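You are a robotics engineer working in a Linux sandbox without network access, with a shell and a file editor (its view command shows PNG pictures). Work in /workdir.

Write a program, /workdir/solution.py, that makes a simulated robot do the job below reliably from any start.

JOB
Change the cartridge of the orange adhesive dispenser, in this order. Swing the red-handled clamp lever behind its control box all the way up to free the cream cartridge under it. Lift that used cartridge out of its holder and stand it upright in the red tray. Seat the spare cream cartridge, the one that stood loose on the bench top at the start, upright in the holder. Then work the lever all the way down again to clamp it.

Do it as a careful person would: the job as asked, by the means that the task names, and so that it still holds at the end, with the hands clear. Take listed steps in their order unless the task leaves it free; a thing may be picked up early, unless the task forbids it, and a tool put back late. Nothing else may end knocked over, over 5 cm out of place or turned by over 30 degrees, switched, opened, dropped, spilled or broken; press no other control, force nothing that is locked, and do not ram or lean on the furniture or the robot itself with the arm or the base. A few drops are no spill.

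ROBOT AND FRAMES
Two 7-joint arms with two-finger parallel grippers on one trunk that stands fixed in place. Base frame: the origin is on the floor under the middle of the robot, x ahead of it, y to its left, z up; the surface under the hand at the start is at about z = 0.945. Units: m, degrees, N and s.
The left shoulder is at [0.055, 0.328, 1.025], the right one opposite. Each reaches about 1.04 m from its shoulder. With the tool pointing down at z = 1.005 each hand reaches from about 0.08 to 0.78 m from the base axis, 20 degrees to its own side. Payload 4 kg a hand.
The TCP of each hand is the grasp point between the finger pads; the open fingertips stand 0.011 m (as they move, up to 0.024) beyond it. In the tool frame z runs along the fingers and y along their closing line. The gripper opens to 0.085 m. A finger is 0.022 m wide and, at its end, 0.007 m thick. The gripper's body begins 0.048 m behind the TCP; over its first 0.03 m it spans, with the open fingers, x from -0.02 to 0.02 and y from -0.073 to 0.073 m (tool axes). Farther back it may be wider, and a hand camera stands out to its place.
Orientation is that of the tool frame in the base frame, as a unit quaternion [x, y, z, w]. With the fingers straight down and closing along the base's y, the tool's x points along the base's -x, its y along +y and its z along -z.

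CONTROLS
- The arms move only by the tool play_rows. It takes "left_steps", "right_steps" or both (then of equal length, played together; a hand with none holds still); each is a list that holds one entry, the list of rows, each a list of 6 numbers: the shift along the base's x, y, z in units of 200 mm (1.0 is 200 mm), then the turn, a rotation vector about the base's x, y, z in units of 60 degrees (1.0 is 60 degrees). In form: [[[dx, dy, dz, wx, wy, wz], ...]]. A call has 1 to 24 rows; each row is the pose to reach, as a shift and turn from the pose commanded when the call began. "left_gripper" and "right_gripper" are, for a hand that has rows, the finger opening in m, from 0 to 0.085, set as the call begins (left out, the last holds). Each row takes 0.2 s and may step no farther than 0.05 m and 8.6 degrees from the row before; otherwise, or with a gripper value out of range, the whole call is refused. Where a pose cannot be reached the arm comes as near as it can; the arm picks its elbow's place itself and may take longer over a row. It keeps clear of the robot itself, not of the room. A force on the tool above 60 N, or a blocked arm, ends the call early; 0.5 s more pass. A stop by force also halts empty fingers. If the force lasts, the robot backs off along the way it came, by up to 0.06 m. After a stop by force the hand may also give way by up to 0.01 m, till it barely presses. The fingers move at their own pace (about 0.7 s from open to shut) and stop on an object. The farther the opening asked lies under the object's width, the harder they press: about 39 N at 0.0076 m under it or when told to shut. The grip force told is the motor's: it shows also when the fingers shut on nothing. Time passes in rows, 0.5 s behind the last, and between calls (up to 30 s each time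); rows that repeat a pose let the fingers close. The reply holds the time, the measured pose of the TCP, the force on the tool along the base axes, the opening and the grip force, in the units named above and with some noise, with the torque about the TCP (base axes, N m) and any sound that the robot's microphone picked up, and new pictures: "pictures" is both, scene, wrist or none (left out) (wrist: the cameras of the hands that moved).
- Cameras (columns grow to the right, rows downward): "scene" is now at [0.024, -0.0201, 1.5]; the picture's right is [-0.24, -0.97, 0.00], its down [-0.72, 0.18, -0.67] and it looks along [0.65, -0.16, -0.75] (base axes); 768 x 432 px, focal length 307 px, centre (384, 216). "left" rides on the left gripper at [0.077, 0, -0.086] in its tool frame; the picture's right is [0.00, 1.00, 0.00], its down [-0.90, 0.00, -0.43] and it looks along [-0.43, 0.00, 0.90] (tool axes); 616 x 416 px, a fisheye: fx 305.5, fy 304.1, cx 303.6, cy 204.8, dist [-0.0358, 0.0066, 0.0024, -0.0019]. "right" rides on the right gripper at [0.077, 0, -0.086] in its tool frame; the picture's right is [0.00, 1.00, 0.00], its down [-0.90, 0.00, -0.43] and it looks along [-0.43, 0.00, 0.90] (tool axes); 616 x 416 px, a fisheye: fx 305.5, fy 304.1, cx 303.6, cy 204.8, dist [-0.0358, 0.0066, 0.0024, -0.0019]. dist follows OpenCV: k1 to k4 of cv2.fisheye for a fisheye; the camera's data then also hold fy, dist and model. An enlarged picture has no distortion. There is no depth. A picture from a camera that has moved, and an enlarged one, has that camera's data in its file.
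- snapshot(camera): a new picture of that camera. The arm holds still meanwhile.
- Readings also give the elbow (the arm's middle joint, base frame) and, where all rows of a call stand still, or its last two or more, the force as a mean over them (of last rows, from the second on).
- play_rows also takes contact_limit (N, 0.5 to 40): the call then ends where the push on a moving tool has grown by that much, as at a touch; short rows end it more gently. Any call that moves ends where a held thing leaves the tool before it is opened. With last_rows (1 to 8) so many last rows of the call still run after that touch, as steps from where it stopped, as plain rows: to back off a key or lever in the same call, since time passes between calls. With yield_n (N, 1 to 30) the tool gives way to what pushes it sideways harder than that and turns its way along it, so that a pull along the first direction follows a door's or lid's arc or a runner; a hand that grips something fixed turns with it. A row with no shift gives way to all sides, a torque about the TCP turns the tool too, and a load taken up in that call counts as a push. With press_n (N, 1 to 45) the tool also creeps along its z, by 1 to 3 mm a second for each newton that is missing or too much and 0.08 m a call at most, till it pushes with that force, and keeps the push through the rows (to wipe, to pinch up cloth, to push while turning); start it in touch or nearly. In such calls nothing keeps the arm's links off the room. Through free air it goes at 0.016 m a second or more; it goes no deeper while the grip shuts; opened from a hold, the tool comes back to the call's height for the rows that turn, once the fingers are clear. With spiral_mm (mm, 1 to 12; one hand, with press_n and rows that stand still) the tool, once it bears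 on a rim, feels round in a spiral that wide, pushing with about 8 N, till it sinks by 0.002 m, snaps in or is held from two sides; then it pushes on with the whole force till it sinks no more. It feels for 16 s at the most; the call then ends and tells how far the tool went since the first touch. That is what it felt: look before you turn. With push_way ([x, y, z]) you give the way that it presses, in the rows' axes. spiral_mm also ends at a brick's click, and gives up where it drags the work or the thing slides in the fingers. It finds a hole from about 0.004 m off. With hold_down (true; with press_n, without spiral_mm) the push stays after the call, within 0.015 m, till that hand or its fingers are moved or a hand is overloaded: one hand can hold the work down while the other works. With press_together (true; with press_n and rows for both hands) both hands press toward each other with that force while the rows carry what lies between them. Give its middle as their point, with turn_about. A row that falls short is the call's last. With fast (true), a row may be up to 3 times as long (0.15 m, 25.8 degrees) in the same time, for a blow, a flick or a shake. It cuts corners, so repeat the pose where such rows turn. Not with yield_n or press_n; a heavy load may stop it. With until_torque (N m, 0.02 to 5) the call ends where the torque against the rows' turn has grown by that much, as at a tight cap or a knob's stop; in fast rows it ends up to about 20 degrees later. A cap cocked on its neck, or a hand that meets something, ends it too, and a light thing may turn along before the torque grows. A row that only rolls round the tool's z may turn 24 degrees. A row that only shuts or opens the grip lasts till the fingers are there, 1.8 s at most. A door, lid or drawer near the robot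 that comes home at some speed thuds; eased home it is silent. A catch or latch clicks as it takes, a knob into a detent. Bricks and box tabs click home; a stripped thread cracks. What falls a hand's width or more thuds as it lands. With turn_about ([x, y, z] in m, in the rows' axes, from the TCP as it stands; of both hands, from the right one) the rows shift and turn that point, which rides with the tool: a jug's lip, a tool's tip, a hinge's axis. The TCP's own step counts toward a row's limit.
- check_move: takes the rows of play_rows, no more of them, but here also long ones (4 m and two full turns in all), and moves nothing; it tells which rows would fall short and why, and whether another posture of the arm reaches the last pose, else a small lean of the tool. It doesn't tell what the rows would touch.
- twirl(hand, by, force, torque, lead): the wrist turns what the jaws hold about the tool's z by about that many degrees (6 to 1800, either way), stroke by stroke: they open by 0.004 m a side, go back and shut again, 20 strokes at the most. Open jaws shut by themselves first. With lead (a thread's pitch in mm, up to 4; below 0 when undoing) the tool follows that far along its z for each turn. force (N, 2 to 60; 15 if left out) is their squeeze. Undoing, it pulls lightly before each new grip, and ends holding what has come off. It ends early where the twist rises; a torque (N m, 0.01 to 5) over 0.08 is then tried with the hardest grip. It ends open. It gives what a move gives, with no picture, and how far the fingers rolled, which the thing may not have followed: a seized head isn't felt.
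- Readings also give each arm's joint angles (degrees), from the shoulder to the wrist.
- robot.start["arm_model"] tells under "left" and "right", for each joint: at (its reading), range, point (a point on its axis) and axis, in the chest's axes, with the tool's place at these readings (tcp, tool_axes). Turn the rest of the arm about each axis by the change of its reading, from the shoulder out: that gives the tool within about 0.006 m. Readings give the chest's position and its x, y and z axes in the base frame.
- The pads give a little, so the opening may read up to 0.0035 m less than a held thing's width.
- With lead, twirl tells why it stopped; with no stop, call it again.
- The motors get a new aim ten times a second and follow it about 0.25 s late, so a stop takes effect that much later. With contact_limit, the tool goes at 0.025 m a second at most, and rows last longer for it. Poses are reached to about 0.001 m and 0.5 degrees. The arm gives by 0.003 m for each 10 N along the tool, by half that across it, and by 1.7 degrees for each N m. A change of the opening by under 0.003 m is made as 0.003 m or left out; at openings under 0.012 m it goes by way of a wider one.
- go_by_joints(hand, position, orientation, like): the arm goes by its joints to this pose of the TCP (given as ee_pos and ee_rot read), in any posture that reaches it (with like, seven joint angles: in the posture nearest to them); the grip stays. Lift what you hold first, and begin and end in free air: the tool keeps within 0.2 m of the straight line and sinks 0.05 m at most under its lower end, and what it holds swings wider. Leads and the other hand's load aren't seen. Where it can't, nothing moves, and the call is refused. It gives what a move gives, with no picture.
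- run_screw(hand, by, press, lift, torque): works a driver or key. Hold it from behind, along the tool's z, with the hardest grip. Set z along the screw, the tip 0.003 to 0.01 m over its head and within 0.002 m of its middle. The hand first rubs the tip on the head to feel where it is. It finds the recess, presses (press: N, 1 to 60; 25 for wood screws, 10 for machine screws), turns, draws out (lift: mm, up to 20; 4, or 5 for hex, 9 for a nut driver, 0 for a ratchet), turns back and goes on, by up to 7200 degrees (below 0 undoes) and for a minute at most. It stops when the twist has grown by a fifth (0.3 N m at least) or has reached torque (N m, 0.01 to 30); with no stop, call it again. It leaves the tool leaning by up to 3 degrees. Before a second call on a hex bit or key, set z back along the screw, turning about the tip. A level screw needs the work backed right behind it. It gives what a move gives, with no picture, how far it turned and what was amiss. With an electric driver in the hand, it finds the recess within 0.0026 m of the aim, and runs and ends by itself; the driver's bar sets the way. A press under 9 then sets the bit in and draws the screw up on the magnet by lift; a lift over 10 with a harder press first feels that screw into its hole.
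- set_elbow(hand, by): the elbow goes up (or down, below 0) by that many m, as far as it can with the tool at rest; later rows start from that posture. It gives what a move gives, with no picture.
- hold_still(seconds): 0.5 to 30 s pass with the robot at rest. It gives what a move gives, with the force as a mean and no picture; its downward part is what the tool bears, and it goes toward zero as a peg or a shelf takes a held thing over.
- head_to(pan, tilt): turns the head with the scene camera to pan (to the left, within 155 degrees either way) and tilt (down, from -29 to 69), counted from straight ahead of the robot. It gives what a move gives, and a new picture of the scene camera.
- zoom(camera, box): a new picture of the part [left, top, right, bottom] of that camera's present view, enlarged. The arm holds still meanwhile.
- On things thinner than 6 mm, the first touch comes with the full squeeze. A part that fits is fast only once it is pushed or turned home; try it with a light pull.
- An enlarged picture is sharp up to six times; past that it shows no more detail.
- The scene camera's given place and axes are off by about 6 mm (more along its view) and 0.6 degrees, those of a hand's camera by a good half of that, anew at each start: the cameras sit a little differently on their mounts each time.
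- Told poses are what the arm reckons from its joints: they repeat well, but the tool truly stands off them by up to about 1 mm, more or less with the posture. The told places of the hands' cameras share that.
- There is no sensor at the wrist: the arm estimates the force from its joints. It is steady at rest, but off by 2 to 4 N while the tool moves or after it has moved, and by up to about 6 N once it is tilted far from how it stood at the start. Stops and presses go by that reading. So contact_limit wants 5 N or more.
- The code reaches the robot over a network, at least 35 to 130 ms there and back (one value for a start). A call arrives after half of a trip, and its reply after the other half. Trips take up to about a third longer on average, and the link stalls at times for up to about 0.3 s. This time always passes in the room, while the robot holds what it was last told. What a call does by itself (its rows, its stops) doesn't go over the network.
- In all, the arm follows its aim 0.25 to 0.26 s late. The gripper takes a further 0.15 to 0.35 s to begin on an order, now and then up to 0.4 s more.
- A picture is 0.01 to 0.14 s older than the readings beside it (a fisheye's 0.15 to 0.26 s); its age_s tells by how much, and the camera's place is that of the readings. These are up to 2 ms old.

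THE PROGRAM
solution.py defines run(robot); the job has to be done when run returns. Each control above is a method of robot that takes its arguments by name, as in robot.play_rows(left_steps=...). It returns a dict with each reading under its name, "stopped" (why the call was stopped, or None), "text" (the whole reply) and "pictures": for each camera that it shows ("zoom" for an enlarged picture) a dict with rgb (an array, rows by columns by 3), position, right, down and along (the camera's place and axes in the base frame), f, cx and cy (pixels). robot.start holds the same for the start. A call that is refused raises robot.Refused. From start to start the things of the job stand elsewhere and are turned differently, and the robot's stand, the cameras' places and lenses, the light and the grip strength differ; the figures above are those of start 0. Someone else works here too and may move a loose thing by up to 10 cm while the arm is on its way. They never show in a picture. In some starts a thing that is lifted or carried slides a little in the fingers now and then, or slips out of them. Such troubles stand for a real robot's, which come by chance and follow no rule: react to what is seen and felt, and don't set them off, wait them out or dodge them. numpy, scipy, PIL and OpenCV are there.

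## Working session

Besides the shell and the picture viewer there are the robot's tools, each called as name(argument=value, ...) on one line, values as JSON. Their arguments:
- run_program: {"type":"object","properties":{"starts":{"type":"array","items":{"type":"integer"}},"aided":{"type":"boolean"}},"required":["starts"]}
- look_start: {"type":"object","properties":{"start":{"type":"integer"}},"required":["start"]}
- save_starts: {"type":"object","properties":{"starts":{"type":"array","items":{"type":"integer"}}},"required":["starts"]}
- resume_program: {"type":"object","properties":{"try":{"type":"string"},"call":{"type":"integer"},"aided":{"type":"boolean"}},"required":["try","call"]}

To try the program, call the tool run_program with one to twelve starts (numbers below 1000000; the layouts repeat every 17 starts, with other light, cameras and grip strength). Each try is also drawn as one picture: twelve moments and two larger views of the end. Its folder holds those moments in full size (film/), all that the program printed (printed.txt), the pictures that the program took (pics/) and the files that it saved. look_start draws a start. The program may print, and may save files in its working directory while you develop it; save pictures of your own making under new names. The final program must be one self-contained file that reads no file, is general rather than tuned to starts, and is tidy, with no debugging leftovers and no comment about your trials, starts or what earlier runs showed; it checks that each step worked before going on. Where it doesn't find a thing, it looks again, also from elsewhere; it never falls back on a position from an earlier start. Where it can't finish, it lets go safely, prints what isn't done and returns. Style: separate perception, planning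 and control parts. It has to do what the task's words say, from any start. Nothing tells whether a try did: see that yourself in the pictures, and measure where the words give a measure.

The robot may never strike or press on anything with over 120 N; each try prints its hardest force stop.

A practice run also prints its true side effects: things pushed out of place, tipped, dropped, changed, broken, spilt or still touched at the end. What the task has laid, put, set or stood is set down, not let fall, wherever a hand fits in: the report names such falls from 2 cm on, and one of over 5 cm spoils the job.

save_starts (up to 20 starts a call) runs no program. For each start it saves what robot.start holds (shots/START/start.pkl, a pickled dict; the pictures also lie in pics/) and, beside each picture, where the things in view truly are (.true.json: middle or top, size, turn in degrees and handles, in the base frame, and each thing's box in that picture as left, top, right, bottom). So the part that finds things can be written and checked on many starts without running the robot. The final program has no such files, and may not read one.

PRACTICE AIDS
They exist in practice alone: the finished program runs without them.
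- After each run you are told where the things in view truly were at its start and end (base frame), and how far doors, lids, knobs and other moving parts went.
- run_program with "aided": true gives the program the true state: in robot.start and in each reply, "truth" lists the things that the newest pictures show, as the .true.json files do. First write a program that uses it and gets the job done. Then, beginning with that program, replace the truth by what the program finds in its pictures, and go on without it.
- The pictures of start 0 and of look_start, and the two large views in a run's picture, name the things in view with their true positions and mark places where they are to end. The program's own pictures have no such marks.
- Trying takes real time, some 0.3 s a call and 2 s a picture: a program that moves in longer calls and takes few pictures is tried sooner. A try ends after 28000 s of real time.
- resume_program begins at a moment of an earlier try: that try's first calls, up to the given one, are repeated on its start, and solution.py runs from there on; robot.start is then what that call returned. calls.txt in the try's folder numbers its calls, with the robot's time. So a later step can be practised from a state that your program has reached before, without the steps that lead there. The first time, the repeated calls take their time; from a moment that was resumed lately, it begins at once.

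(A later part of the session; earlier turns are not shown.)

```bash
cd /workdir; cat src/a_geometry.py src/b_shapes.py
```

```text
"""Changes the cartridge of the adhesive dispenser with the right arm and its hand camera.

Lengths are in metres, angles in degrees and poses in the base frame unless said otherwise.
The parts: geometry, shapes, perception, planning, control, and the job that ties them together.
"""
import copy
import functools
import itertools
import math
from collections import namedtuple

import cv2
import numpy as np
from scipy import ndimage
from scipy.spatial import ConvexHull
from scipy.spatial.transform import Rotation

# ======================================================================================
# Geometry
# ======================================================================================

X, Y, Z = np.eye(3)


def turn(axis, degrees):
    return cv2.Rodrigues(np.asarray(axis, float) * np.radians(degrees))[0]


def rotvec(matrix):
    return np.degrees(cv2.Rodrigues(matrix)[0][:, 0])


def length(v):
    return np.sqrt(np.square(v).sum(axis=-1))


def unit(v):
    return v / np.maximum(length(v), 1e-12)[..., None]


def angle_between(a, b):
    return math.degrees(math.acos(max(-1.0, min(1.0, unit(a) @ unit(b)))))


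def swing(a, b):
    """The smallest rotation that takes direction a to direction b."""
    return turn(unit(np.cross(a, b)), angle_between(a, b))


def grid(*axes):
    return np.array(list(itertools.product(*axes)), float)


class Pose:
    """A rigid placement: position p and rotation matrix R."""

    def __init__(self, p=(0, 0, 0), R=np.eye(3)):
        self.p, self.R = np.array(p, float), np.array(R, float)

    def __matmul__(self, other):
        return Pose(self(other.p), self.R @ other.R)

    def __call__(self, points):
        return np.asarray(points, float) @ self.R.T + self.p

    def inverse(self):
        return Pose(-self.p @ self.R, self.R.T)

    def shifted(self, by):
        return Pose(self.p + by, self.R)

    def nudged(self, six):
        """Shifted and turned in its own axes."""
        return self @ Pose(six[:3], turn(six[3:], 1))

    def backed(self, distance):
        return self.shifted(-distance * self.R[:, 2])

    def gap(self, other):
        """The distance and the angle to another pose."""
        return length(self.p - other.p), length(rotvec(self.R.T @ other.R))

    def near(self, other, distance, angle):
        return bool(np.all(np.less(self.gap(other), (distance, angle))))

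    @property
    def yaw(self):
        return math.degrees(math.atan2(self.R[1, 0], self.R[0, 0]))

    @property
    def tilt(self):
        return angle_between(self.R[:, 2], Z)


class Solid:
    """A convex body: its bounding planes, and points spread along its edges."""

    def __init__(self, corners, colour=None, spacing=0.004):
        hull = ConvexHull(corners)
        self.colour, self.middle = colour, hull.points.mean(axis=0)
        self.planes = np.unique(hull.equations.round(6), axis=0)
        rows = []
        for i, around in enumerate(hull.neighbors):
            for j in around[around > i]:
                first, second = hull.equations[i, :3], hull.equations[j, :3]
                if first @ second < 0.9999:
                    a, b = hull.points[np.intersect1d(hull.simplices[i], hull.simplices[j])]
                    count = max(1, round(length(b - a) / spacing))
                    rows += [(a + (b - a) * (k + 0.5) / count, unit(b - a), first, second) for k in range(count)]
        self.edge_points, self.edge_ways, self.normals_a, self.normals_b = np.array(rows).transpose(1, 0, 2)
        self.sharp = np.sum(self.normals_a * self.normals_b, axis=1) < 0.85

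    def distance(self, points):
        """A lower bound of the distance to each point; negative inside."""
        return (points @ self.planes[:, :3].T + self.planes[:, 3]).max(axis=-1)

    def surface(self, spacing=0.016):
        """Points on the edges and faces."""
        low, high = self.edge_points.min(axis=0), self.edge_points.max(axis=0)
        inner = grid(*(np.linspace(a, b, 2 + int((b - a) / spacing)) for a, b in zip(low, high)))
        return np.vstack([self.edge_points, inner[np.abs(self.distance(inner)) < 0.002]])

    def entry(self, eye, rays, skin=0.0004):
        """How far along each ray from the eye the body begins; infinite for a miss."""
        height = self.planes[:, :3] @ eye + self.planes[:, 3] + skin
        slope = rays @ self.planes[:, :3].T
        crossing = -height / np.where(np.abs(slope) < 1e-12, 1e-12, slope)
        enter = np.where(slope < 0, crossing, 0).max(axis=-1)
        leave = np.where(slope >= 0, crossing, np.inf).min(axis=-1)
        return np.where(enter < leave, enter, np.inf)


def box(x, y, z, chamfer=0.0, **options):
    """A block that spans the three ranges."""
    corners = grid(x, y, z)
    inward = np.sign(corners.mean(axis=0) - corners)
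    return Solid(np.vstack([corners + chamfer * inward * (1 - axis) for axis in np.eye(3)]), **options)


def rod(a, b, radius, sides=24, **options):
    way = unit(np.subtract(b, a))
    across = unit(np.cross(way, X if abs(way[0]) < 0.9 else Y))
    spokes = [radius * turn(way, 360 * k / sides) @ across for k in range(sides)]
    return Solid([end + spoke for end in (a, b) for spoke in spokes], **options)


def placed(solids, pose):
    return [(solid, pose) for solid in solids]


def clearance(points, parts):
    """How far each point is from the nearest of the placed solids."""
    return np.min([solid.distance(pose.inverse()(points)) for solid, pose in parts], axis=0)


# ======================================================================================
# Shapes
# ======================================================================================

# The cartridge, about the middle of its foot.
CARTRIDGE_WIDTH = 0.056
CARTRIDGE_MIDDLE = 0.065 * Z
CAP_MIDDLE = 0.139 * Z
CARTRIDGE = [box((-0.028, 0.028), (-0.028, 0.028), (0, 0.130), 0.008, colour="pale"),
             rod((0, 0, 0.130), (0, 0, 0.145), 0.012, colour="cap")]
CARTRIDGE_POINTS = np.vstack([CARTRIDGE[0].surface()[::2], CARTRIDGE[1].edge_points[::6]])

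# The tray, about the middle of its underside, x along its length.
TRAY_FLOOR, TRAY_RIM = 0.004, 0.040
TRAY_INSIDE = np.array([0.086, 0.056])
TRAY = Solid(np.vstack([grid((-0.093, 0.093), (-0.063, 0.063), [0]),
                        grid((-0.096, 0.096), (-0.066, 0.066), (TRAY_RIM - 0.005, TRAY_RIM))]), colour="red")
TRAY_WALLS = [box(side * np.array([0.088, 0.096]), (-0.066, 0.066), (0, TRAY_RIM)) for side in (-1, 1)] + \
             [box((-0.096, 0.096), side * np.array([0.058, 0.066]), (0, TRAY_RIM)) for side in (-1, 1)]

# The dispenser, about the middle of the holder's seat, x toward the lever's post.
SEAT_HEIGHT, JAW_HEIGHT = 0.020, 0.039
JAWS = [box(side * np.array([0.032, 0.045]), (-0.018, 0.018), (0, JAW_HEIGHT), 0.002) for side in (-1, 1)] + \
       [box((-0.018, 0.018), side * np.array([0.032, 0.045]), (0, JAW_HEIGHT), 0.002) for side in (-1, 1)]
SEAT = box((-0.055, 0.090), (-0.050, 0.050), (-SEAT_HEIGHT, 0))
POST = box((0.062, 0.088), (-0.013, 0.013), (0, 0.160), 0.002)
HOLDER = [*JAWS, SEAT, POST]
CONTROL_BOX = [box((-0.232, -0.130), (-0.090, 0.070), (-SEAT_HEIGHT, 0.152)),
               box((-0.250, -0.230), (-0.093, 0.073), (0.140, 0.154)),
               box((-0.250, -0.230), (-0.075, 0.050), (0.010, 0.050))]
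TURNTABLE = [box((-0.21, 0.08), (0.08, 0.30), (-SEAT_HEIGHT, 0.040)),
             rod((-0.10, 0.19, 0.040), (-0.10, 0.19, 0.056), 0.085)]
CURING_PLATE = box((-0.34, -0.08), (-0.46, -0.205), (-SEAT_HEIGHT, 0.07))
KEEP_OUT = [box((-0.09, 0.075), (0.165, 0.215), (0.15, 0.35)),      # nozzle
            box((0.040, 0.075), (0.175, 0.205), (0, 0.15)),         # its stand
            box((0.06, 0.15), (0.02, 0.20), (0.14, 0.35)),          # hose
            box((-0.36, -0.34), (-0.29, -0.23), (0, 0.045)),        # dial of the curing plate
            box((-0.60, 0.30), (-1.0, 1.0), (-0.2, -SEAT_HEIGHT)),  # bench
            box((0.19, 0.30), (-1.0, 1.0), (0, 1.0)),               # wall
            box((-0.30, 0.19), (0.55, 1.0), (0, 0.30)),             # equipment to the left
            box((-0.30, 0.19), (-1.0, -0.46), (0, 0.20))]           # stock to the right
FREE_BENCH = grid((-0.42, -0.37, -0.32), np.arange(-0.12, 0.40, 0.05), [-SEAT_HEIGHT])

# The lever, about its pivot. Its angle counts from the clamped, level position.
PIVOT = np.array([0.075, 0, 0.175])
LEVER_UP = 100
HANDLE_MIDDLE = np.array([-0.137, -0.041, 0])
LEVER = [rod((-0.137, -0.008, 0), (-0.137, -0.074, 0), 0.0097, colour="red"),
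         box((-0.147, 0.008), (-0.008, 0.008), (-0.006, 0.006), 0.0015),
         rod((-0.075, 0, -0.006), (-0.075, 0, -0.030), 0.0145)]

# The robot's trunk and left shoulder, in the base frame.
TRUNK = [rod((0, 0, 0.6), (0, 0, 1.6), 0.08, sides=12, spacing=0.1),
         rod((0.055, 0.328, 0.6), (0.055, 0.328, 1.1), 0.06, sides=12, spacing=0.1)]

# The hand, in the tool frame.
OPEN = 0.085
CAMERA_PLACE, CAMERA_SIGHT = np.array([0.077, 0, -0.086]), unit(np.array([-0.22, 0, 1]))
PALM = [box((-0.020, 0.020), (-0.040, 0.040), (-0.078, -0.048), spacing=0.012),
        rod((0, 0, -0.078), (0, 0, -0.31), 0.046, sides=12, spacing=0.02)]
HAND_FITTINGS = [box((0.04, 0.095), (-0.022, 0.022), (-0.11, -0.08), spacing=0.01),
                 box((-0.065, 0.085), (-0.045, 0.045), (-0.15, -0.11), spacing=0.012),
                 box((-0.065, -0.04), (-0.022, 0.022), (-0.12, -0.08), spacing=0.012)]


def fingers(opening):
    inner, tip = opening / 2, 0.011 + 0.013 * np.sqrt(max(0.0, 1 - opening / OPEN))
    solids = []
    for side in (-1, 1):
        solids.append(box((-0.011, 0.011), side * (inner + np.array([0, 0.009])), (tip - 0.05, tip), spacing=0.008))
        solids.append(Solid(np.vstack([grid((-0.02, 0.02), side * (inner + np.array([0, 0.03])), [tip - 0.05]),
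                                       grid((-0.02, 0.02), side * np.array([0.02, 0.066]), [-0.085])]), spacing=0.01))
    return solids


def lever_pose(station, angle):
    return station @ Pose(PIVOT, turn(Y, angle))
```

```bash
cd /workdir; cat src/c_perception.py
```

```text
# ======================================================================================
# Perception
# ======================================================================================

Fit = namedtuple("Fit", "value support points")


def ramp(values, zero, one):
    return np.clip((values - zero) / (one - zero), 0, 1)


def colour_maps(rgb):
    """How much each pixel looks like the red parts, a cartridge's cap, and its pale body."""
    red, green, blue = np.moveaxis(np.maximum(rgb, 1), -1, 0)
    depth, hue = 1 - blue / red, (green - blue) / np.maximum(red - blue, 1)
    vivid = ramp(depth, 0.35, 0.5) * ramp(red, 30, 55)
    cap = (vivid * ramp(hue, 0.14, 0.22) * ramp(hue, 0.46, 0.38) > 0.5).astype(np.uint8)
    cap = cv2.morphologyEx(ndimage.binary_opening(cap, np.ones((2, 2))).astype(np.uint8), cv2.MORPH_CLOSE, np.ones((7, 7)))
    return {"red": vivid * ramp(hue, 0.22, 0.14),
            "cap": cv2.blur(ndimage.binary_fill_holes(cap).astype(np.float32), (3, 3)),
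            "pale": ramp(green / red, 1.16, 1.06) * ramp(depth, -0.06, 0.04) * ramp(depth, 0.55, 0.42) * ramp(red, 50, 80)}


def sample(image, pixels):
    """The image's values at fractional pixel positions."""
    flat = pixels.reshape(-1, 2).astype(np.float32)
    rows = np.resize(flat, (max(1, -(-len(flat) // 1024)), 1024, 2))
    values = cv2.remap(image, rows, None, cv2.INTER_LINEAR, borderMode=cv2.BORDER_REPLICATE)
    return values.reshape(-1, *image.shape[2:])[:len(flat)].reshape(pixels.shape[:-1] + image.shape[2:])


class View:
    """A picture of the hand camera, with the camera's pose and what is known to block its sight."""

    CELL = 4

    def __init__(self, picture, tool, opening, mount):
        self.rgb = cv2.GaussianBlur(picture["rgb"].astype(np.float32), (0, 0), 0.6)
        self.colours = colour_maps(self.rgb)
        axes = np.column_stack([picture["right"], picture["down"], picture["along"]])
        self.told = Pose(picture["position"], Rotation.from_matrix(axes).as_matrix())
        self.pose, self.tool = self.told.nudged(mount), tool
        self.focal = np.array([picture["f"], picture["fy"]])
        self.centre = np.array([picture["cx"], picture["cy"]]) - 0.5
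        self.lens = np.array(picture["dist"])[::-1]
        rows, columns = np.mgrid[0:self.rgb.shape[0]:self.CELL, 0:self.rgb.shape[1]:self.CELL]
        self.cells = np.stack([columns, rows], axis=-1) + (self.CELL - 1) / 2
        self.depth = np.where(length((self.cells - self.centre) / self.focal) < 1.0, np.inf, 0)
        self.depth = self.behind(placed(fingers(opening) + PALM, tool)).depth

    def bend(self, theta):
        return 1 + theta ** 2 * np.polyval(self.lens, theta ** 2)

    def project(self, points, pose=None):
        local = (pose or self.pose).inverse()(points)
        theta = np.arctan2(length(local[..., :2]), local[..., 2])
        return unit(local[..., :2]) * (theta * self.bend(np.minimum(theta, 1.5)))[..., None] * self.focal + self.centre

    def rays(self, pixels):
        flat = (np.asarray(pixels, float) - self.centre) / self.focal
        theta = radius = length(flat)
        for _ in range(6):
            theta = radius / self.bend(theta)
        return np.concatenate([unit(flat) * np.sin(theta)[..., None], np.cos(theta)[..., None]], axis=-1) @ self.pose.R.T

    def at_height(self, pixels, z):
        rays = self.rays(pixels)
        return self.pose.p + rays * ((z - self.pose.p[2]) / np.minimum(rays[..., 2], -1e-3))[..., None]

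    def behind(self, parts):
        """The same view, with whatever lies behind these parts taken as hidden."""
        view, rays = copy.copy(self), self.rays(self.cells)
        for solid, pose in parts:
            entry = solid.entry(pose.inverse()(self.pose.p), rays @ pose.R)
            view.depth = np.minimum(view.depth, cv2.erode(entry, np.ones((3, 3))))
        return view

    def sees(self, points, pixels):
        size = np.array(self.rgb.shape[1::-1])
        column, row = np.moveaxis(np.clip(pixels, 0, size - 1).astype(int) // self.CELL, -1, 0)
        framed = np.all((pixels > 2) & (pixels < size - 3), axis=-1)
        return framed & (length(points - self.pose.p) < self.depth[row, column] + 0.004)

    def faces(self, point):
        """Whether the point is near enough, and near enough to the middle of the picture, to be seen well."""
        sight = point - self.pose.p
        return length(sight) < 0.65 and angle_between(sight, self.pose.R[:, 2]) < 42

    def pixels_of(self, colour, stride):
        """A sparse set of the pixels that have this colour."""
        return np.argwhere(self.colours[colour][::stride, ::stride] > 0.6)[:, ::-1] * stride


def colour_score(views, probes, positions, R):
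    """For a body turned by R at each position, how well its probes (points, colour, weight) show their colours."""
    total = 0
    for points, colour, weight in probes:
        spots = points @ R.T + positions[:, None]
        shown = count = 0
        for view in views:
            pixels = view.project(spots)
            seen = view.sees(spots, pixels)
            shown, count = shown + (sample(view.colours[colour], pixels) * seen).sum(axis=1), count + seen.sum(axis=1)
        total = total + weight * shown / (count + 0.15 * len(points))
    return total


def best_placements(views, probes, anchor, positions, rotations, count=1, spacing=0.02):
    """The best distinct poses among all rotations with the anchor point put at any of the positions."""
    if not len(positions):
        return []
    scores = np.array([colour_score(views, probes, positions - R @ anchor, R) for R in rotations])
    top, found = scores.max(axis=0), []
    while len(found) < count and top.max() > 0.3:
        i = top.argmax()
        R = rotations[scores[:, i].argmax()]
        found.append(Pose(positions[i] - R @ anchor, R))
        top[length(positions - positions[i]) < spacing] = 0
    return found


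def visible_edges(view, parts):
    """For each part, the edge points in sight, their pixels, outward normals and outline flags.

    The normals are longer than a pixel for near points, where a small error shows as a large one.
    """
    for solid, pose in parts:
        sight = unit(pose.inverse()(view.pose.p) - solid.edge_points)
        facing = np.array([np.sum(sight * solid.normals_a, axis=1), np.sum(sight * solid.normals_b, axis=1)])
        outline = (facing[0] > 0) != (facing[1] > 0)
        chosen = np.flatnonzero(outline | (solid.sharp & (facing.min(axis=0) > 0.15)))
        points = pose(solid.edge_points[chosen])
        pixels, rays = view.project(points), points - view.pose.p
        seen = view.sees(points, pixels)
        for other, where in parts:
            if other is not solid:
                seen &= other.entry(where.inverse()(view.pose.p), rays @ where.R) > 1
        chosen, pixels = chosen[seen], pixels[seen]
        ahead = view.project(pose(solid.edge_points[chosen] + 1e-4 * solid.edge_ways[chosen]))
        normals = unit(ahead - pixels)[:, ::-1] * [1, -1]
        normals *= np.where(np.sum(normals * (pixels - view.project(pose(solid.middle))), axis=1) < 0, -1, 1)[:, None]
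        yield solid.edge_points[chosen], pixels, normals * np.clip(0.22 / length(rays[seen]), 1, 3)[:, None], outline[chosen]


def edge_peaks(view, pixels, normals, outline, colour, reach):
    """Offsets and strengths (0 to 1) of the picture's edges along each normal."""
    steps = np.arange(-reach - 1, reach + 1.01, 0.5)
    line = pixels[:, None] + steps[:, None] * normals[:, None]
    along = (normals[:, ::-1] * [1, -1])[:, None]
    profile = sum(sample(view.rgb, line + side * along) for side in (-1.5, 0, 1.5)) / 3
    slope = length(profile[:, 2:] - profile[:, :-2]) / (ndimage.maximum_filter1d(length(profile), 13)[:, 1:-1] + 40)
    before, middle, after = slope[:, :-2], slope[:, 1:-1], slope[:, 2:]
    peak = (middle >= before) & (middle > after)
    offsets = steps[2:-2] + peak * 0.25 * (before - after) / np.minimum(before - 2 * middle + after, -1e-9)
    strength = peak * ramp(middle, 0.012, 0.06)
    if colour:
        inside, outside = (sample(view.colours[colour], line[:, 2:-2] + side * normals[:, None]) for side in (-2, 2))
        strength = strength * (0.15 + 0.85 * inside) * (1 - 0.6 * outside * outline[:, None])
    return offsets, strength * np.where(outline, 1, 0.6)[:, None]


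def fit_edges(views, parts_at, spread, reaches=(8, 5, 3, 2), mount=None):
    """Finds the parameters for which the model's edges fall on those of the pictures.

    parts_at turns parameters into placed solids, and spread tells how far from zero each may be.
    Given a mount, six more parameters correct how the camera sits on the hand.
    """
    own = len(spread)
    spread = np.array([*spread, *([0.003] * 3 + [0.35] * 3 if mount is not None else [])])
    x = np.concatenate([np.zeros(own), mount if mount is not None else []])
    support, count = 0.0, 0
    for reach in reaches:
        trials = [x, *(x + np.diag(spread) * 1e-3)]
        models = [parts_at(trial[:own]) for trial in trials]
        rows = []
        for view in views:
            cameras = [view.pose if mount is None else view.told.nudged(trial[own:]) for trial in trials]
            view.pose = cameras[0]
            for k, (points, pixels, normals, outline) in enumerate(visible_edges(view, models[0])):
                if len(points):
                    gauge = 1e3 * normals / length(normals)[:, None] ** 2
                    slopes = [np.sum((view.project(model[k][1](points), camera) - pixels) * gauge, axis=1)
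                              for model, camera in zip(models[1:], cameras[1:])]
                    peaks = edge_peaks(view, pixels, normals, outline, models[0][k][0].colour, reach)
                    rows.append((np.transpose(slopes), *peaks, outline))
        if not rows:
            return Fit(x, 0.0, 0)
        slopes, offsets, strength, outline = (np.concatenate(column) for column in zip(*rows))
        step = np.zeros(len(x))
        for width in np.geomspace(reach / 2, max(0.6, reach / 5), 10):
            near = strength * np.exp(-0.5 * ((offsets - (slopes @ step)[:, None]) / width) ** 2)
            share = near / (near.sum(axis=1, keepdims=True) + 0.2) / (8 * width)
            step = np.linalg.solve(slopes.T @ (slopes * share.sum(axis=1)[:, None]) + np.eye(len(x)),
                                   slopes.T @ (share * offsets).sum(axis=1) - x / spread)
        x = x + step * spread
        met = (ramp(strength, 0.1, 0.4) * (np.abs(offsets - (slopes @ step)[:, None]) < 1.2)).max(axis=1)
        support, count = float(np.average(met, weights=np.where(outline, 1, 0.6))), len(met)
    return Fit(x, support, count)


def fit_pose(views, solids, guess, spread, about=np.zeros(3), reaches=(8, 5, 3, 2)):
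    """Refines a body's pose; spread is for shifts along and turns about its axes, 0 to hold one."""
    free = np.flatnonzero(spread)

    def pose_at(x):
        return guess.shifted(guess.R @ about).nudged(x @ np.eye(6)[free]) @ Pose(-about)

    fit = fit_edges(views, lambda x: placed(solids, pose_at(x)), np.array(spread)[free], reaches)
    return fit._replace(value=pose_at(fit.value))


def spots_of(views, colour, heights, stride):
    """The points at these heights that have the colour in the views that show them."""
    spots = np.vstack([view.at_height(view.pixels_of(colour, stride), z) for view in views for z in heights])
    spots = np.unique(np.round(spots / 0.005), axis=0) * 0.005
    return spots[colour_score(views, [(np.zeros((1, 3)), colour, 1)], spots, np.eye(3)) > 0.6]


STATION_PROBES = [(PIVOT + HANDLE_MIDDLE + grid((-0.007, 0, 0.007), np.linspace(-0.03, 0.03, 7), [0]), "red", 1),
                  (PIVOT + HANDLE_MIDDLE + np.vstack([grid((-0.016, 0.016), (-0.02, 0, 0.02), [0]),
                                                      grid((-0.004, 0, 0.004), (-0.04, 0.04), [0])]), "red", -1),
                  (grid([-0.028], (-0.02, 0, 0.02), (0.1, 0.11, 0.12)), "pale", 0.5)]


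def fit_station(views, guess, mount):
    """The pose of the clamped, loaded dispenser and the camera's mounting error, fitted together."""
    def pose_at(x):
        return guess.nudged([*x[:3], 0, 0, x[3]])

    def parts_at(x):
        return placed(HOLDER + CARTRIDGE, pose_at(x)) + placed(LEVER, lever_pose(pose_at(x), 0))

    fit = fit_edges(views, parts_at, [0.015, 0.015, 0.015, 4], (12, 8, 5, 3, 3, 2), mount)
    return fit._replace(value=(pose_at(fit.value), fit.value[4:]))


def find_station(views):
    """The dispenser's pose, starting from the red handle of its lever; None if it is not in the views."""
    spots = spots_of(views, "red", np.arange(0.95, 1.17, 0.008), 4)
    yaws = [turn(Z, yaw) for yaw in range(-40, 41, 8)]
    for guess in best_placements(views, STATION_PROBES, PIVOT + HANDLE_MIDDLE, spots, yaws, count=5):
        fit = fit_station([view.behind(placed(CONTROL_BOX, guess)) for view in views], guess, np.zeros(6))
        if fit.support > 0.55 and fit.points > 200:
            return fit.value[0]
    return None


def lever_angle(view, station):
    """The lever's angle, or None if its handle cannot be made out."""
    angles = np.arange(-6, LEVER_UP + 7)
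    handle = HANDLE_MIDDLE + grid((-0.005, 0.005), np.linspace(-0.025, 0.025, 5), (-0.005, 0.005))
    levers = [lever_pose(station, angle) for angle in angles]
    rough = angles[np.argmax([colour_score([view], [(handle, "red", 1)], lever.p[None], lever.R)[0] for lever in levers])]
    fit = fit_edges([view], lambda x: placed(LEVER, lever_pose(station, rough + x[0])), [5], (12, 6, 3, 2))
    return rough + fit.value[0] if fit.support > 0.4 and fit.points > 20 else None


def rectangle(half_x, half_y, z):
    return np.vstack([grid(np.linspace(-half_x, half_x, 9), (-half_y, half_y), [z]),
                      grid((-half_x, half_x), np.linspace(-half_y, half_y, 7), [z])])


TRAY_PROBES = [(rectangle(0.088, 0.058, TRAY_RIM), "red", 1),
               (rectangle(0.108, 0.078, TRAY_RIM), "red", -0.7)]


def fit_tray(views, guess):
    fit = fit_pose(views, [TRAY], guess, [0.015, 0.015, 0, 0, 0, 8], reaches=(12, 8, 4, 3))
    return fit.value if fit.support > 0.5 and fit.points > 60 else None


def find_tray(views, bench):
    """The tray's pose on the bench, or None."""
    red = np.vstack([view.at_height(view.pixels_of("red", 6), bench + TRAY_RIM / 2) for view in views])
    cells = np.unique(np.round(red[length(red[:, :2]) < 1.0] / 0.012), axis=0)
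    middles = np.unique((cells[:, None] + grid((-4, 0, 4), (-4, 0, 4), [0])).reshape(-1, 3), axis=0) * 0.012
    middles[:, 2] = bench
    yaws = [turn(Z, yaw) for yaw in range(-90, 90, 10)]
    guesses = best_placements(views, TRAY_PROBES, np.zeros(3), middles, yaws, count=3)
    return next(filter(None, (fit_tray(views, guess) for guess in guesses)), None)


def rings(radius, heights):
    return np.array([turn(Z, angle) @ [radius, 0, z] for angle in range(0, 360, 60) for z in heights])


CARTRIDGE_PROBES = [(rings(0.024, (0.008, 0.05, 0.095, 0.12)), "pale", 0.7), (rings(0.009, [CAP_MIDDLE[2]]), "cap", 0.3)]
ON_ITS_FOOT = [0.01, 0.01, 0.002, 0, 0, 15]
ANY_WAY = [0.01, 0.01, 0.01, 10, 10, 15]


def fit_cartridge(views, guess, spread):
    """The best fit from the guess turned about its axis, or None if no cartridge is there."""
    fit = max((fit_pose(views, CARTRIDGE, guess @ Pose(R=turn(Z, roll)), spread, CARTRIDGE_MIDDLE, (12, 8, 5, 3, 2))
               for roll in (0, -30, 30)), key=lambda fit: fit.support)
    coloured = colour_score(views, CARTRIDGE_PROBES[:1], fit.value.p[None], fit.value.R)[0] > 0.4
    return fit if fit.support > 0.5 and fit.points > 80 and coloured else None


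def apart(one, other):
    """The distance between the middles of two cartridges."""
    return length(one(CARTRIDGE_MIDDLE) - other(CARTRIDGE_MIDDLE))


def find_cartridges(views, bench, fixtures, standing):
    """The poses of the cartridges in the views, clearest first: of those that stand on the bench, or of all."""
    if standing:
        heights, axes = [bench + CAP_MIDDLE[2]], [np.eye(3)]
    else:
        heights = bench + np.arange(0.02, 0.34, 0.008)
        axes = [turn(Z, heading) @ turn(Y, tilt) for tilt in range(0, 136, 15)
                for heading in np.linspace(0, 360, 1 + round(23 * np.sin(np.radians(tilt))), endpoint=False)]
    spots = spots_of(views, "cap", heights, 3)
    spots = spots[(clearance(spots, fixtures) > 0.004) & (length(spots[:, :2]) < 1.0)]
    guesses = best_placements(views, CARTRIDGE_PROBES, CAP_MIDDLE, spots, axes, count=10, spacing=0.025)
    fits = [fit_cartridge(views, Pose([*guess.p[:2], bench]), ON_ITS_FOOT) if standing
            else fit_cartridge(views, guess, ANY_WAY) for guess in guesses]
    found = []
    for pose in (fit.value for fit in sorted(filter(None, fits), key=lambda fit: -fit.support)):
        body = pose(np.vstack([CARTRIDGE[0].edge_points, grid([0], [0], (0.03, 0.065, 0.1))]))
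        others = fixtures + [part for other in found for part in placed(CARTRIDGE, other)]
        if body[:, 2].min() > bench - 0.012 and clearance(body, others).min() > -0.010:
            found.append(upright_if_nearly(pose))
    return found


def upright_if_nearly(pose):
    return Pose(pose.p, swing(pose.R[:, 2], Z) @ pose.R) if pose.tilt < 4 else pose


def find_grip(view, expected):
    """The held cartridge's pose in the tool frame, which may have slid or swung from the expected one; or None.

    Where something blocks the sight of it, the expected pose stands.
    """
    def fit_from(shift, slide, pitch):
        guess = view.tool @ Pose(shift * X, turn(Y, pitch)) @ expected @ Pose(-slide * Z)
        return fit_pose([view], CARTRIDGE, guess, [0.006, 0.006, 0.01, 5, 5, 5], CARTRIDGE_MIDDLE, (10, 6, 4, 2))

    if sum(len(points) for points, *_ in visible_edges(view, placed(CARTRIDGE, view.tool @ expected))) < 40:
        return expected
    fit = fit_from(0, 0, 0)
    if fit.support < 0.75:
        starts = grid((-0.008, 0, 0.008), (-0.008, 0.008, 0.02), (-20, -10, 0, 10, 20))
        other = max((fit_from(*start) for start in starts), key=lambda fit: fit.support)
        fit = other if other.support > fit.support + 0.08 else fit
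    return view.tool.inverse() @ fit.value if fit.support > 0.5 else None


class Scene:
    """What is known about the work place."""

    def __init__(self, station):
        self.station, self.lever, self.tray = station, 0.0, None
        self.cartridges = {"used": station}
        self.lost = set()

    @property
    def bench(self):
        return self.station.p[2] - SEAT_HEIGHT

    def housings(self):
        return placed([*CONTROL_BOX, *TURNTABLE, CURING_PLATE], self.station)

    def pockets(self):
        return placed(JAWS, self.station) + (placed(TRAY_WALLS, self.tray) if self.tray else [])

    def known_cartridges(self, without=None):
        return [part for name, pose in self.cartridges.items() if name != without and name not in self.lost
                for part in placed(CARTRIDGE, pose)]

    def obstacles(self, without=None):
        return (self.housings() + self.pockets() + self.known_cartridges(without) + placed(TRUNK, Pose())
                + placed([SEAT, POST, *KEEP_OUT], self.station) + placed(LEVER, lever_pose(self.station, self.lever)))

    def in_place(self, name):
        """Whether the used cartridge stands in the tray, or the spare one in the holder."""
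        pose = self.cartridges[name]
        if name in self.lost or pose.tilt > 5:
            return False
        if name == "spare":
            return bool(np.all(np.abs(self.station.inverse()(pose.p)) < 0.008))
        foot = self.tray.inverse()(pose.p)
        return bool(np.all(np.abs(foot[:2]) < TRAY_INSIDE - 0.02) and abs(foot[2] - TRAY_FLOOR) < 0.01)

    def update_tray(self, views):
        """Measures the tray anew, where it was or elsewhere in plain sight; tells whether it was seen."""
        tray = (self.tray and fit_tray(views, self.tray)) or find_tray(views, self.bench)
        seen = tray is not None and any(view.faces(tray.p) for view in views)
        self.tray = tray if seen else self.tray
        return seen

    def new_cartridges(self, views, standing, without=None, besides=()):
        """The cartridges in the views, other than the known ones and those at the poses besides."""
        known = self.known_cartridges(without) + [part for pose in besides for part in placed(CARTRIDGE, pose)]
        views = [view.behind(self.pockets() + known) for view in views]
        return find_cartridges(views, self.bench, self.housings() + known, standing)

    def update_cartridge(self, name, view):
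        """Measures a cartridge anew, where it was or standing near by; tells whether it was seen."""
        old, sight = self.cartridges[name], view.behind(self.pockets() + self.known_cartridges(without=name))
        fit = fit_cartridge([sight], old, ON_ITS_FOOT if old.tilt < 1e-3 else ANY_WAY)
        poses = [fit.value] if fit else self.new_cartridges([view], standing=True, without=name)
        pose = next((pose for pose in poses if apart(pose, old) < 0.13), None)
        if pose:
            self.cartridges[name] = upright_if_nearly(pose)
        return pose is not None

    def identify(self, found):
        """Takes the found cartridges for the lost ones, each for the one that was last nearest to it."""
        pairings = [dict(zip(self.lost, poses)) for poses in itertools.permutations(found, len(self.lost))]
        self.cartridges.update(min(pairings, key=lambda pairing: sum(
            length((pose.p - self.cartridges[name].p)[:2]) for name, pose in pairing.items())))
        self.lost.clear()
```

```bash
cd /workdir; cat src/d_planning.py
```

```text
# ======================================================================================
# Planning
# ======================================================================================

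DOWN = np.diag([-1.0, 1.0, -1.0])
SHOULDER = np.array([0.055, -0.328, 1.025])
UPPER_ARM, FOREARM, WRIST_BEHIND_TCP = 0.421, 0.314, 0.31
SHORTEST_REACH, LONGEST_REACH, SHARPEST_BEND = 0.27, 0.727, 114
STANDOFF = 0.075        # the hand comes in and leaves along its fingers over this distance
HOVER = 0.06            # a cartridge is lifted and lowered straight over this height
AROUND_CARTRIDGE, CLOSE_AROUND_CARTRIDGE, AROUND_HANDLE, CAGING_HANDLE = 0.080, 0.066, 0.045, 0.023

# Ways to hold a cartridge: the fingers' slant to its axis, the height on it, how far the TCP stays back, a cost.
# All keep the cartridge's corners clear of the links behind the finger pads.
HOLDS = [(20, 0.112, 0, 0), (5, 0.112, 0, 0.4), (35, 0.111, 0.006, 0.5), (50, 0.110, 0.009, 1.0),
         (65, 0.108, 0.009, 1.0), (80, 0.090, 0.007, 1.2), (95, 0.085, 0.005, 1.6),
         (80, 0.112, 0.007, 1.8), (95, 0.112, 0.005, 2.2), (110, 0.105, 0.011, 2.6),
         (65, 0.075, 0.014, 2.0), (80, 0.055, 0.007, 1.8), (95, 0.050, 0.005, 1.8), (110, 0.065, 0.011, 2.0),
         (80, 0.020, 0.007, 2.8), (100, 0.018, 0.007, 2.6), (115, 0.022, 0.009, 2.4), (130, 0.020, 0.009, 2.2),
         (145, 0.019, 0.006, 2.4), (160, 0.018, 0, 2.4), (175, 0.018, 0, 2.6)]
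# The side that the hand comes from, how far askew to it, and which way round the hand is.
APPROACHES = grid(range(0, 360, 90), (0, -15, 15), (0, 180))
LIFTS = [Z] + [turn(Z, yaw) @ turn(Y, tilt) @ Z for tilt in (15, 35, 60) for yaw in range(0, 360, 45)]

# Where a cartridge may be set down, in order of preference; from the last two it is picked up anew.
WHERE_IT_BELONGS, STANDING_ASIDE, LYING_ASIDE = STAGES = range(3)
ROOM_AROUND = box((-0.048, 0.048), (-0.048, 0.048), (-0.02, 0.165), spacing=0.02).surface(0.03)

# The hand waits at `ready`, works at `work` and goes on to `after`; around that its fingers have this opening.
Plan = namedtuple("Plan", "ready work after opening")


def hand_rotation(yaw=0, lean=0, roll=0):
    """Fingers down, rolled about the vertical, leaning forward, and all that turned by yaw."""
    return turn(Z, yaw) @ turn(Y, -lean) @ turn(Z, roll) @ DOWN


def heading(pose):
    return math.degrees(math.atan2(*(pose.p - SHOULDER)[1::-1]))


def attitude(pose):
    """The hand's lean (about x and y) and its spin, unwrapped so that no turn crosses the wrist's stop."""
    x, y, _ = way = pose.R[:, 2]
    lean, stop = unit(np.array([y, -x, 0])) * angle_between(way, -Z), heading(pose) + 40
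    return np.array([*lean[:2], stop - (stop - Pose(R=turn(lean, -1) @ pose.R @ DOWN).yaw) % 360])


def pose_with(position, angles):
    """The hand's pose at a position with this attitude."""
    return Pose(position, turn([*angles[:2], 0], 1) @ turn(Z, angles[2]) @ DOWN)


def between(start, goal, step, turn_step):
    """Poses in even steps after start, up to the goal."""
    first, change = attitude(start), attitude(goal) - attitude(start)
    count = int(max(1, np.ceil(length(goal.p - start.p) / step), np.ceil(length(change) / turn_step)))
    return [pose_with(start.p + part * (goal.p - start.p), first + part * change)
            for part in np.arange(1, count + 1) / count]


def through(poses, step, turn_step):
    return [pose for start, goal in zip(poses, poses[1:]) for pose in between(start, goal, step, turn_step)]


def stretch(pose):
    return pose.p - WRIST_BEHIND_TCP * pose.R[:, 2] - SHOULDER


def wrist_bend(pose):
    """The angle between the fingers and the forearm while the elbow is at its highest."""
    arm = stretch(pose)
    span, way = length(arm), unit(arm)
    along = (UPPER_ARM ** 2 - FOREARM ** 2 + span ** 2) / (2 * span)
    elbow = along * way + math.sqrt(max(0.0, UPPER_ARM ** 2 - along ** 2)) * unit(Z - way[2] * way)
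    return angle_between(arm - elbow, pose.R[:, 2])


def overreach(pose):
    """By how much the arm's stretch or the wrist's bend passes its limit; a degree counts as 2 mm."""
    span = length(stretch(pose))
    return max(SHORTEST_REACH - span, span - LONGEST_REACH, 0.002 * (wrist_bend(pose) - SHARPEST_BEND))


def in_reach(pose):
    return overreach(pose) < 0 and -290 < attitude(pose)[2] - heading(pose) < 20


def retreat(pose):
    """The pose drawn back along the fingers, as far as the reach allows."""
    poses = (pose.backed(part * STANDOFF) for part in (1, 0.7, 0.4))
    return next((back for back in poses if overreach(back) < 0.004), pose)


def raised(pose, height):
    """The pose at that height, drawn toward the shoulder as far as the reach demands."""
    inward = -unit(stretch(pose) * [1, 1, 0])
    poses = [Pose([*pose.p[:2], height] + distance * inward, pose.R) for distance in np.arange(0, 0.2, 0.005)]
    return next((pose for pose in poses if overreach(pose) < -0.002), poses[0])


def strain(pose, start):
    """A cost for the hand's attitude: far from the easy one, or from that at the start."""
    angles, easy = attitude(pose), np.array([0, -20, heading(pose) - 35])
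    return length(angles - easy) / 120 + length(angles - attitude(start)) / 240


@functools.cache
def hand_points(opening):
    return np.vstack([solid.surface() for solid in fingers(opening) + PALM + HAND_FITTINGS])


def load_points(grip, slides=(0,)):
    """Points on the held cartridge, also where it would be after sliding this far."""
    return np.vstack([grip(CARTRIDGE_POINTS - slide * Z) for slide in slides])


class Space:
    """The room that points which ride with the hand have among the obstacles."""

    AMPLE, CELL = 0.03, 0.04

    def __init__(self, points, obstacles):
        cells, cell_of = np.unique(np.round(points / self.CELL), axis=0, return_inverse=True)
        self.points, self.cells, self.cell_of = points, cells * self.CELL, cell_of.ravel()
        self.obstacles = obstacles

    def rooms(self, poses):
        """The clearance at each pose from each obstacle, told up to what is ample."""
        R, p = np.array([pose.R for pose in poses]), np.array([pose.p for pose in poses])
        cells = self.cells @ R.transpose(0, 2, 1) + p[:, None]
        rooms = np.full((len(self.obstacles), len(poses)), self.AMPLE)
        for least, (solid, where) in zip(rooms, self.obstacles):
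            near = solid.distance((cells - where.p) @ where.R) < self.AMPLE + self.CELL
            if near.any():
                i, j = np.nonzero(near[:, self.cell_of])
                points = np.einsum("nab,nb->na", R[i], self.points[j]) + p[i]
                np.minimum.at(least, i, solid.distance((points - where.p) @ where.R))
        return rooms.T

    def room(self, poses):
        return self.rooms(poses).min()


def explore(start, goal, passable, rounds=500):
    """A way through a narrow place, by two random trees of passable steps that grow toward each other; or None."""
    def state(pose):
        return np.array([*pose.p, *attitude(pose) / 300])

    def grow(tree, aim, stride):
        """Adds steps toward the aim while they are passable; tells whether it got there."""
        last = int(np.argmin(length(np.array([node for node, _ in tree]) - aim)))
        node, way = tree[last]
        for _ in range(stride):
            node = node + (aim - node) * min(1.0, 0.03 / max(length(aim - node), 1e-9))
            way = [*way, pose_with(node[:3], 300 * node[3:])]
            if not passable(way[-2:]):
                return False
            tree.append((node, way))
            if length(aim - node) < 1e-6:
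                return True
        return False

    random, trees = np.random.default_rng(0), [[(state(pose), [pose])] for pose in (start, goal)]
    for turn_of in range(rounds):
        one, other = trees[turn_of % 2], trees[1 - turn_of % 2]
        size, aim = len(one), one[random.integers(len(one))][0] + random.normal([0, 0, 0.05, 0, 0, 0], 0.06)
        grow(one, aim, 4)
        if len(one) > size and grow(other, one[-1][0], 60):
            way, short = trees[0][-1][1] + trees[1][-1][1][-2::-1], [start]
            while len(way) > 1:
                skip = next(i for i in range(len(way) - 1, 0, -1) if i == 1 or passable([way[0], way[i]]))
                way = way[skip:]
                short.append(way[0])
            return short
    return None


def routes(start, goal, space, floor):
    """Ways to the goal, roomy and low ones first. Away from their ends they keep above the floor height."""
    ends, tolerated = space.rooms([start, goal]), max(0.0, overreach(start), overreach(goal)) + 0.002

    def passable(way, margin):
        poses = through(way, 0.015, 6)
        from_ends = np.array([pose.p for pose in poses]) - [[start.p], [goal.p]]
        midway = length(from_ends[..., :2]).min(axis=0) > 0.12
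        needed = np.minimum(margin, (ends[:, None] + 0.1 * length(from_ends)[..., None]).min(axis=0) - 0.003)
        return (all(overreach(pose) < tolerated for pose in poses) and np.all(space.rooms(poses) > needed)
                and all(pose(space.points)[:, 2].min() > floor for pose in itertools.compress(poses, midway)))

    heights = max(start.p[2], goal.p[2]) + np.arange(0, 0.25, 0.015)
    ways = [[start, goal]] + [[start, raised(start, z), raised(goal, z), goal] for z in heights]
    if length((goal.p - start.p)[:2]) > 0.1:
        ways = [way for way in ways if all(pose(space.points)[:, 2].min() > floor for pose in way[1:-1] or way)]
    for margin in (0.022, 0.012):
        yield from (way[1:] for way in ways if passable(way, margin))
    for margin in (0.012, 0.003):
        way = explore(start, goal, functools.partial(passable, margin=margin))
        if way:
            yield way[1:]


def viewpoints(scene, target, start, space, lowest):
    """Hand poses that show the target, steep and easy ones first."""
    options = []
    for lean, roll, distance in grid((0, 15, 30, 45), (0, -45, -90, -135, -180), (0.34, 0.42, 0.50)):
        R = hand_rotation(heading(Pose(target)) / 3, lean, roll)
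        sight = R @ CAMERA_SIGHT
        tool = Pose(target - distance * sight - R @ CAMERA_PLACE, R)
        if tool.p[2] > lowest and in_reach(tool):
            hidden = clearance(target - np.outer(np.arange(0.03, 0.3, 0.01), sight), scene.housings()).min() < 0
            options.append((angle_between(sight, -Z) / 25 + strain(tool, start) + 3 * distance + 2 * hidden, tool))
    return (tool for tool in cheapest_first(options) if space.room([tool]) > 0.025)


def cheapest_first(options):
    return [choice for _, choice in sorted(options, key=lambda option: option[0])]


def on_handle(station, angle):
    """The hand's pose with the fingers round the lever's handle; it leans further where the reach is short."""
    handle = lever_pose(station, angle)(HANDLE_MIDDLE - 0.009 * Y)
    poses = [Pose(handle, hand_rotation(station.yaw, 42 + 0.04 * angle + extra, -90)).backed(0.006) for extra in range(20)]
    return next((pose for pose in poses if length(stretch(pose)) < LONGEST_REACH), poses[-1])


def destinations(scene, name, stage):
    """Poses for the cartridge at this stage, each with a cost."""
    if stage == WHERE_IT_BELONGS and name == "spare":
        return [(0, scene.station @ Pose(R=turn(Z, yaw))) for yaw in range(0, 360, 90)]
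    if stage == WHERE_IT_BELONGS:
        return [(0, scene.tray @ Pose(TRAY_FLOOR * Z, turn(Z, yaw))) for yaw in range(0, 360, 10)]
    obstacles, options = scene.obstacles(without=name) + placed([TRAY], scene.tray), []
    for spot in scene.station(FREE_BENCH):
        if stage == STANDING_ASIDE:
            poses = [Pose(spot, turn(Z, yaw)) for yaw in (0, 30, 60)]
        else:
            poses = [Pose(spot + CARTRIDGE_WIDTH / 2 * Z, turn(Z, heading(Pose(spot)) + yaw) @ turn(Y, -90))
                     @ Pose(-CARTRIDGE_MIDDLE) for yaw in (-70, -35, 0, 35, 70)]
        for pose in poses:
            if clearance(np.maximum(pose(ROOM_AROUND), [-1, -1, spot[2] + 0.015]), obstacles).min() > 0:
                cost = 2 * length((spot - scene.cartridges[name].p)[:2]) + 4 * max(0, length(spot - SHOULDER) - 0.55)
                options += [(cost, pose @ Pose(R=turn(Z, roll))) for roll in range(0, 360, 90)]
    return options


def placings(space, grip, start, targets):
    """Plans to set down the cartridge, held with this grip, at one of the targets; the best first."""
    options = [(cost, target @ grip.inverse()) for cost, target in targets]
    options = [(cost + strain(tool, start), tool) for cost, tool in options if tool.R[2, 2] < 0.1 and in_reach(tool)]
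    plans = [Plan(tool.shifted(HOVER * Z), tool, tool.backed(STANDOFF), AROUND_CARTRIDGE) for tool in cheapest_first(options)]
    tight = []
    for plan in (plan for plan in plans if in_reach(plan.ready) and in_reach(plan.after)):
        room = space.room([plan.ready, *through(plan[:3], 0.03, 10)])
        if room > 0.012:
            yield plan
        elif room > 0.003:
            tight.append(plan)
    yield from tight


def squared(grip):
    """The cartridge's pose in the tool frame once the fingers have centred it and lie flat on its sides."""
    side = max([*grip.R[:, :2].T, *-grip.R[:, :2].T], key=lambda normal: normal[1])
    turned = Pose(R=swing(side, Y)) @ grip
    return turned.shifted(-turned.p[1] * Y)


def holding(hold, yaw, roll):
    """The hand's pose in the cartridge's frame."""
    slant, height, back, _ = hold
    return Pose(height * Z, hand_rotation(yaw, slant, roll)).backed(back)


def lift_off(tool, cartridge, obstacles):
    """Where the hand can draw the cartridge straight away from what it rests on; or None."""
    grip = squared(tool.inverse() @ cartridge)
    space = Space(np.vstack([hand_points(CARTRIDGE_WIDTH), load_points(grip)]), obstacles)
    needed = np.minimum(space.rooms([tool]) - 0.002, 0.002)
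    for distance, way in itertools.product((HOVER, HOVER / 2), LIFTS):
        lift = [tool.shifted(part * distance * way) for part in (0.15, 0.3, 0.5, 0.75, 1)]
        if in_reach(lift[-1]):
            rooms = space.rooms(lift)
            if np.all(rooms > needed) and rooms[-1].min() > -0.002:
                return lift[-1]
    return None


def graspings(scene, name, start, tried):
    """Plans to pick up a cartridge: first those after which it can go straight to where it belongs.

    Hand poses that may brush something, or are like those that were tried before, come later.
    """
    cartridge, obstacles = scene.cartridges[name], scene.obstacles(without=name)
    spaces = {opening: Space(hand_points(opening), obstacles) for opening in (AROUND_CARTRIDGE, CLOSE_AROUND_CARTRIDGE)}
    targets = functools.cache(lambda stage: destinations(scene, name, stage))

    @functools.cache
    def leads_to(stage, hold, roll):
        return any(placings(spaces[AROUND_CARTRIDGE], holding(hold, 0, roll).inverse(), start, targets(stage)))

    options = []
    for hold, (face, askew, roll) in itertools.product(HOLDS, APPROACHES):
        tool = cartridge @ holding(hold, face + askew, roll)
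        ready = retreat(tool)
        if tool.R[2, 2] > -0.4 or ready is tool or not in_reach(tool) or spaces[AROUND_CARTRIDGE].room([ready]) < 0.002:
            continue
        repeats = sum(tool.near(other, 0.02, 8) for other in tried)
        for opening in spaces if askew == 0 else [AROUND_CARTRIDGE]:
            room = spaces[opening].room([tool, *between(tool, ready, 0.02, 10)])
            if room > -0.004:
                cost = hold[3] + abs(askew) / 15 + 70 * (AROUND_CARTRIDGE - opening) + 150 * max(0, 0.008 - room)
                doubt = repeats + (room < 0)
                options.append((cost + strain(tool, start), (doubt, hold, roll, Plan(ready, tool, None, opening))))
    options = cheapest_first(options)
    for level, stage in itertools.product(sorted({option[0] for option in options}), STAGES):
        for doubt, hold, roll, plan in options:
            if doubt == level and leads_to(stage, hold, roll):
                after = lift_off(plan.work, cartridge, obstacles)
                if after:
                    yield plan._replace(after=after)
```

```bash
cd /workdir; cat src/e_control.py
```

```text
# ======================================================================================
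# Control
# ======================================================================================

class Setback(Exception):
    """A step did not work, but a fresh attempt may."""


class Failure(Exception):
    """The job cannot go on."""


class Arm:
    """One arm with its gripper and hand camera."""

    def __init__(self, robot, side):
        self.robot, self.side, self.reading = robot, side, robot.start
        self.loaded = False

    def read(self, name):
        return self.reading[f"{self.side}_{name}"]

    @property
    def pose(self):
        return Pose(self.read("ee_pos"), Rotation.from_quat(self.read("ee_rot")).as_matrix())

    @property
    def opening(self):
        return self.read("grip_width")

    @property
    def squeezes(self):
        return self.opening > 0.015 and self.read("finger_force") > 5

    @property
    def twisted(self):
        """Whether the elbow or the wrist has wandered far from the usual posture."""
        _, _, upper_arm, _, forearm, wrist, _ = self.read("joint angles")
        return abs(upper_arm) > 70 or abs(forearm) > 70 or wrist < 0

    def ask(self, control, **arguments):
        try:
            return getattr(self.robot, control)(**arguments)
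        except self.robot.Refused as refusal:
            raise Setback(f"the robot refused ({refusal})") from None

    def order(self, control, **arguments):
        """Gives an order, keeps its readings and watches that the load stays in the fingers."""
        self.reading = self.ask(control, **arguments)
        if self.loaded and (self.opening < CARTRIDGE_WIDTH - 0.012 or "left the tool" in (self.reading["stopped"] or "")):
            self.loaded = False
            raise Setback("the cartridge slipped out of the fingers")

    def steps(self, poses):
        """The poses as rows from where the hand is; the turns are kept continuous past half a turn."""
        rows, last = [], np.zeros(3)
        for pose in poses:
            short = rotvec(pose.R @ self.pose.R.T)
            last = min((short, short - 360 * unit(short)), key=lambda way: length(way - last))
            rows.append([*((pose.p - self.pose.p) / 0.2).tolist(), *(last / 60).tolist()])
        return {f"{self.side}_steps": [rows]}

    def reaches(self, poses):
        rows = through([self.pose, *poses], 0.06, 12)
        rows = [rows[round(i)] for i in np.linspace(0, len(rows) - 1, min(len(rows), 24))]
        return "every row is in reach" in self.ask("check_move", **self.steps(rows))["text"]

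    def play(self, poses, **options):
        """Goes through closely spaced poses; tells whether it came through without a stop."""
        for first in range(0, len(poses), 20):
            bridge = between(self.pose, poses[first], 0.04, 7)[:-1]
            if len(bridge) > 3:
                raise Setback("the arm fell behind its way")
            self.order("play_rows", **self.steps(bridge + poses[first:first + 20]), **options)
            if self.reading["stopped"]:
                return False
        return True

    def follow(self, way, carefully=False):
        """Moves through free air by way of these poses, and makes sure that it has arrived."""
        step, turn_step, options = (0.01, 3, {"contact_limit": 20}) if carefully else (0.035, 6, {})
        for _ in range(3):
            rows = []
            for start, goal in zip([self.pose, *way], way):
                rows += (rows[-1:] if start.gap(goal)[0] > 0.005 else []) + between(start, goal, step, turn_step)
            if not self.play(rows, **options):
                raise Setback(f"the arm was stopped ({self.reading['stopped']})")
            way = way[-1:]
            if self.pose.near(way[0], 0.002, 1.2) or not self.pose.near(way[0], 0.03, 30):
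                break
        if not self.pose.near(way[0], 0.006, 3):
            raise Setback("the arm fell short of its aim")

    def back_off(self):
        self.play(between(self.pose, retreat(self.pose), 0.025, 6))

    def feel(self, goal, limit):
        """Moves slowly to the goal; tells whether it came there without meeting a push of that many newtons."""
        return self.play(between(self.pose, goal, 0.005, 2), contact_limit=limit)

    def set_fingers(self, opening):
        self.loaded = False
        self.order("play_rows", **self.steps([self.pose] * 2), **{f"{self.side}_gripper": opening})

    def grasp(self, widest):
        """Shuts the fingers; tells whether they hold something as wide as a cartridge, which may sit askew."""
        self.set_fingers(0.0)
        self.order("hold_still", seconds=0.6)
        self.loaded = self.squeezes and CARTRIDGE_WIDTH - 0.003 < self.opening < widest + 0.003
        return self.loaded

    def change_posture(self, goal, like):
        quaternion = Rotation.from_matrix(goal.R).as_quat().tolist()
        self.order("go_by_joints", hand=self.side, position=goal.p.tolist(), orientation=quaternion, like=like)

    def picture(self):
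        self.order("hold_still", seconds=0.5)
        return self.ask("snapshot", camera=self.side)["pictures"][self.side]
```

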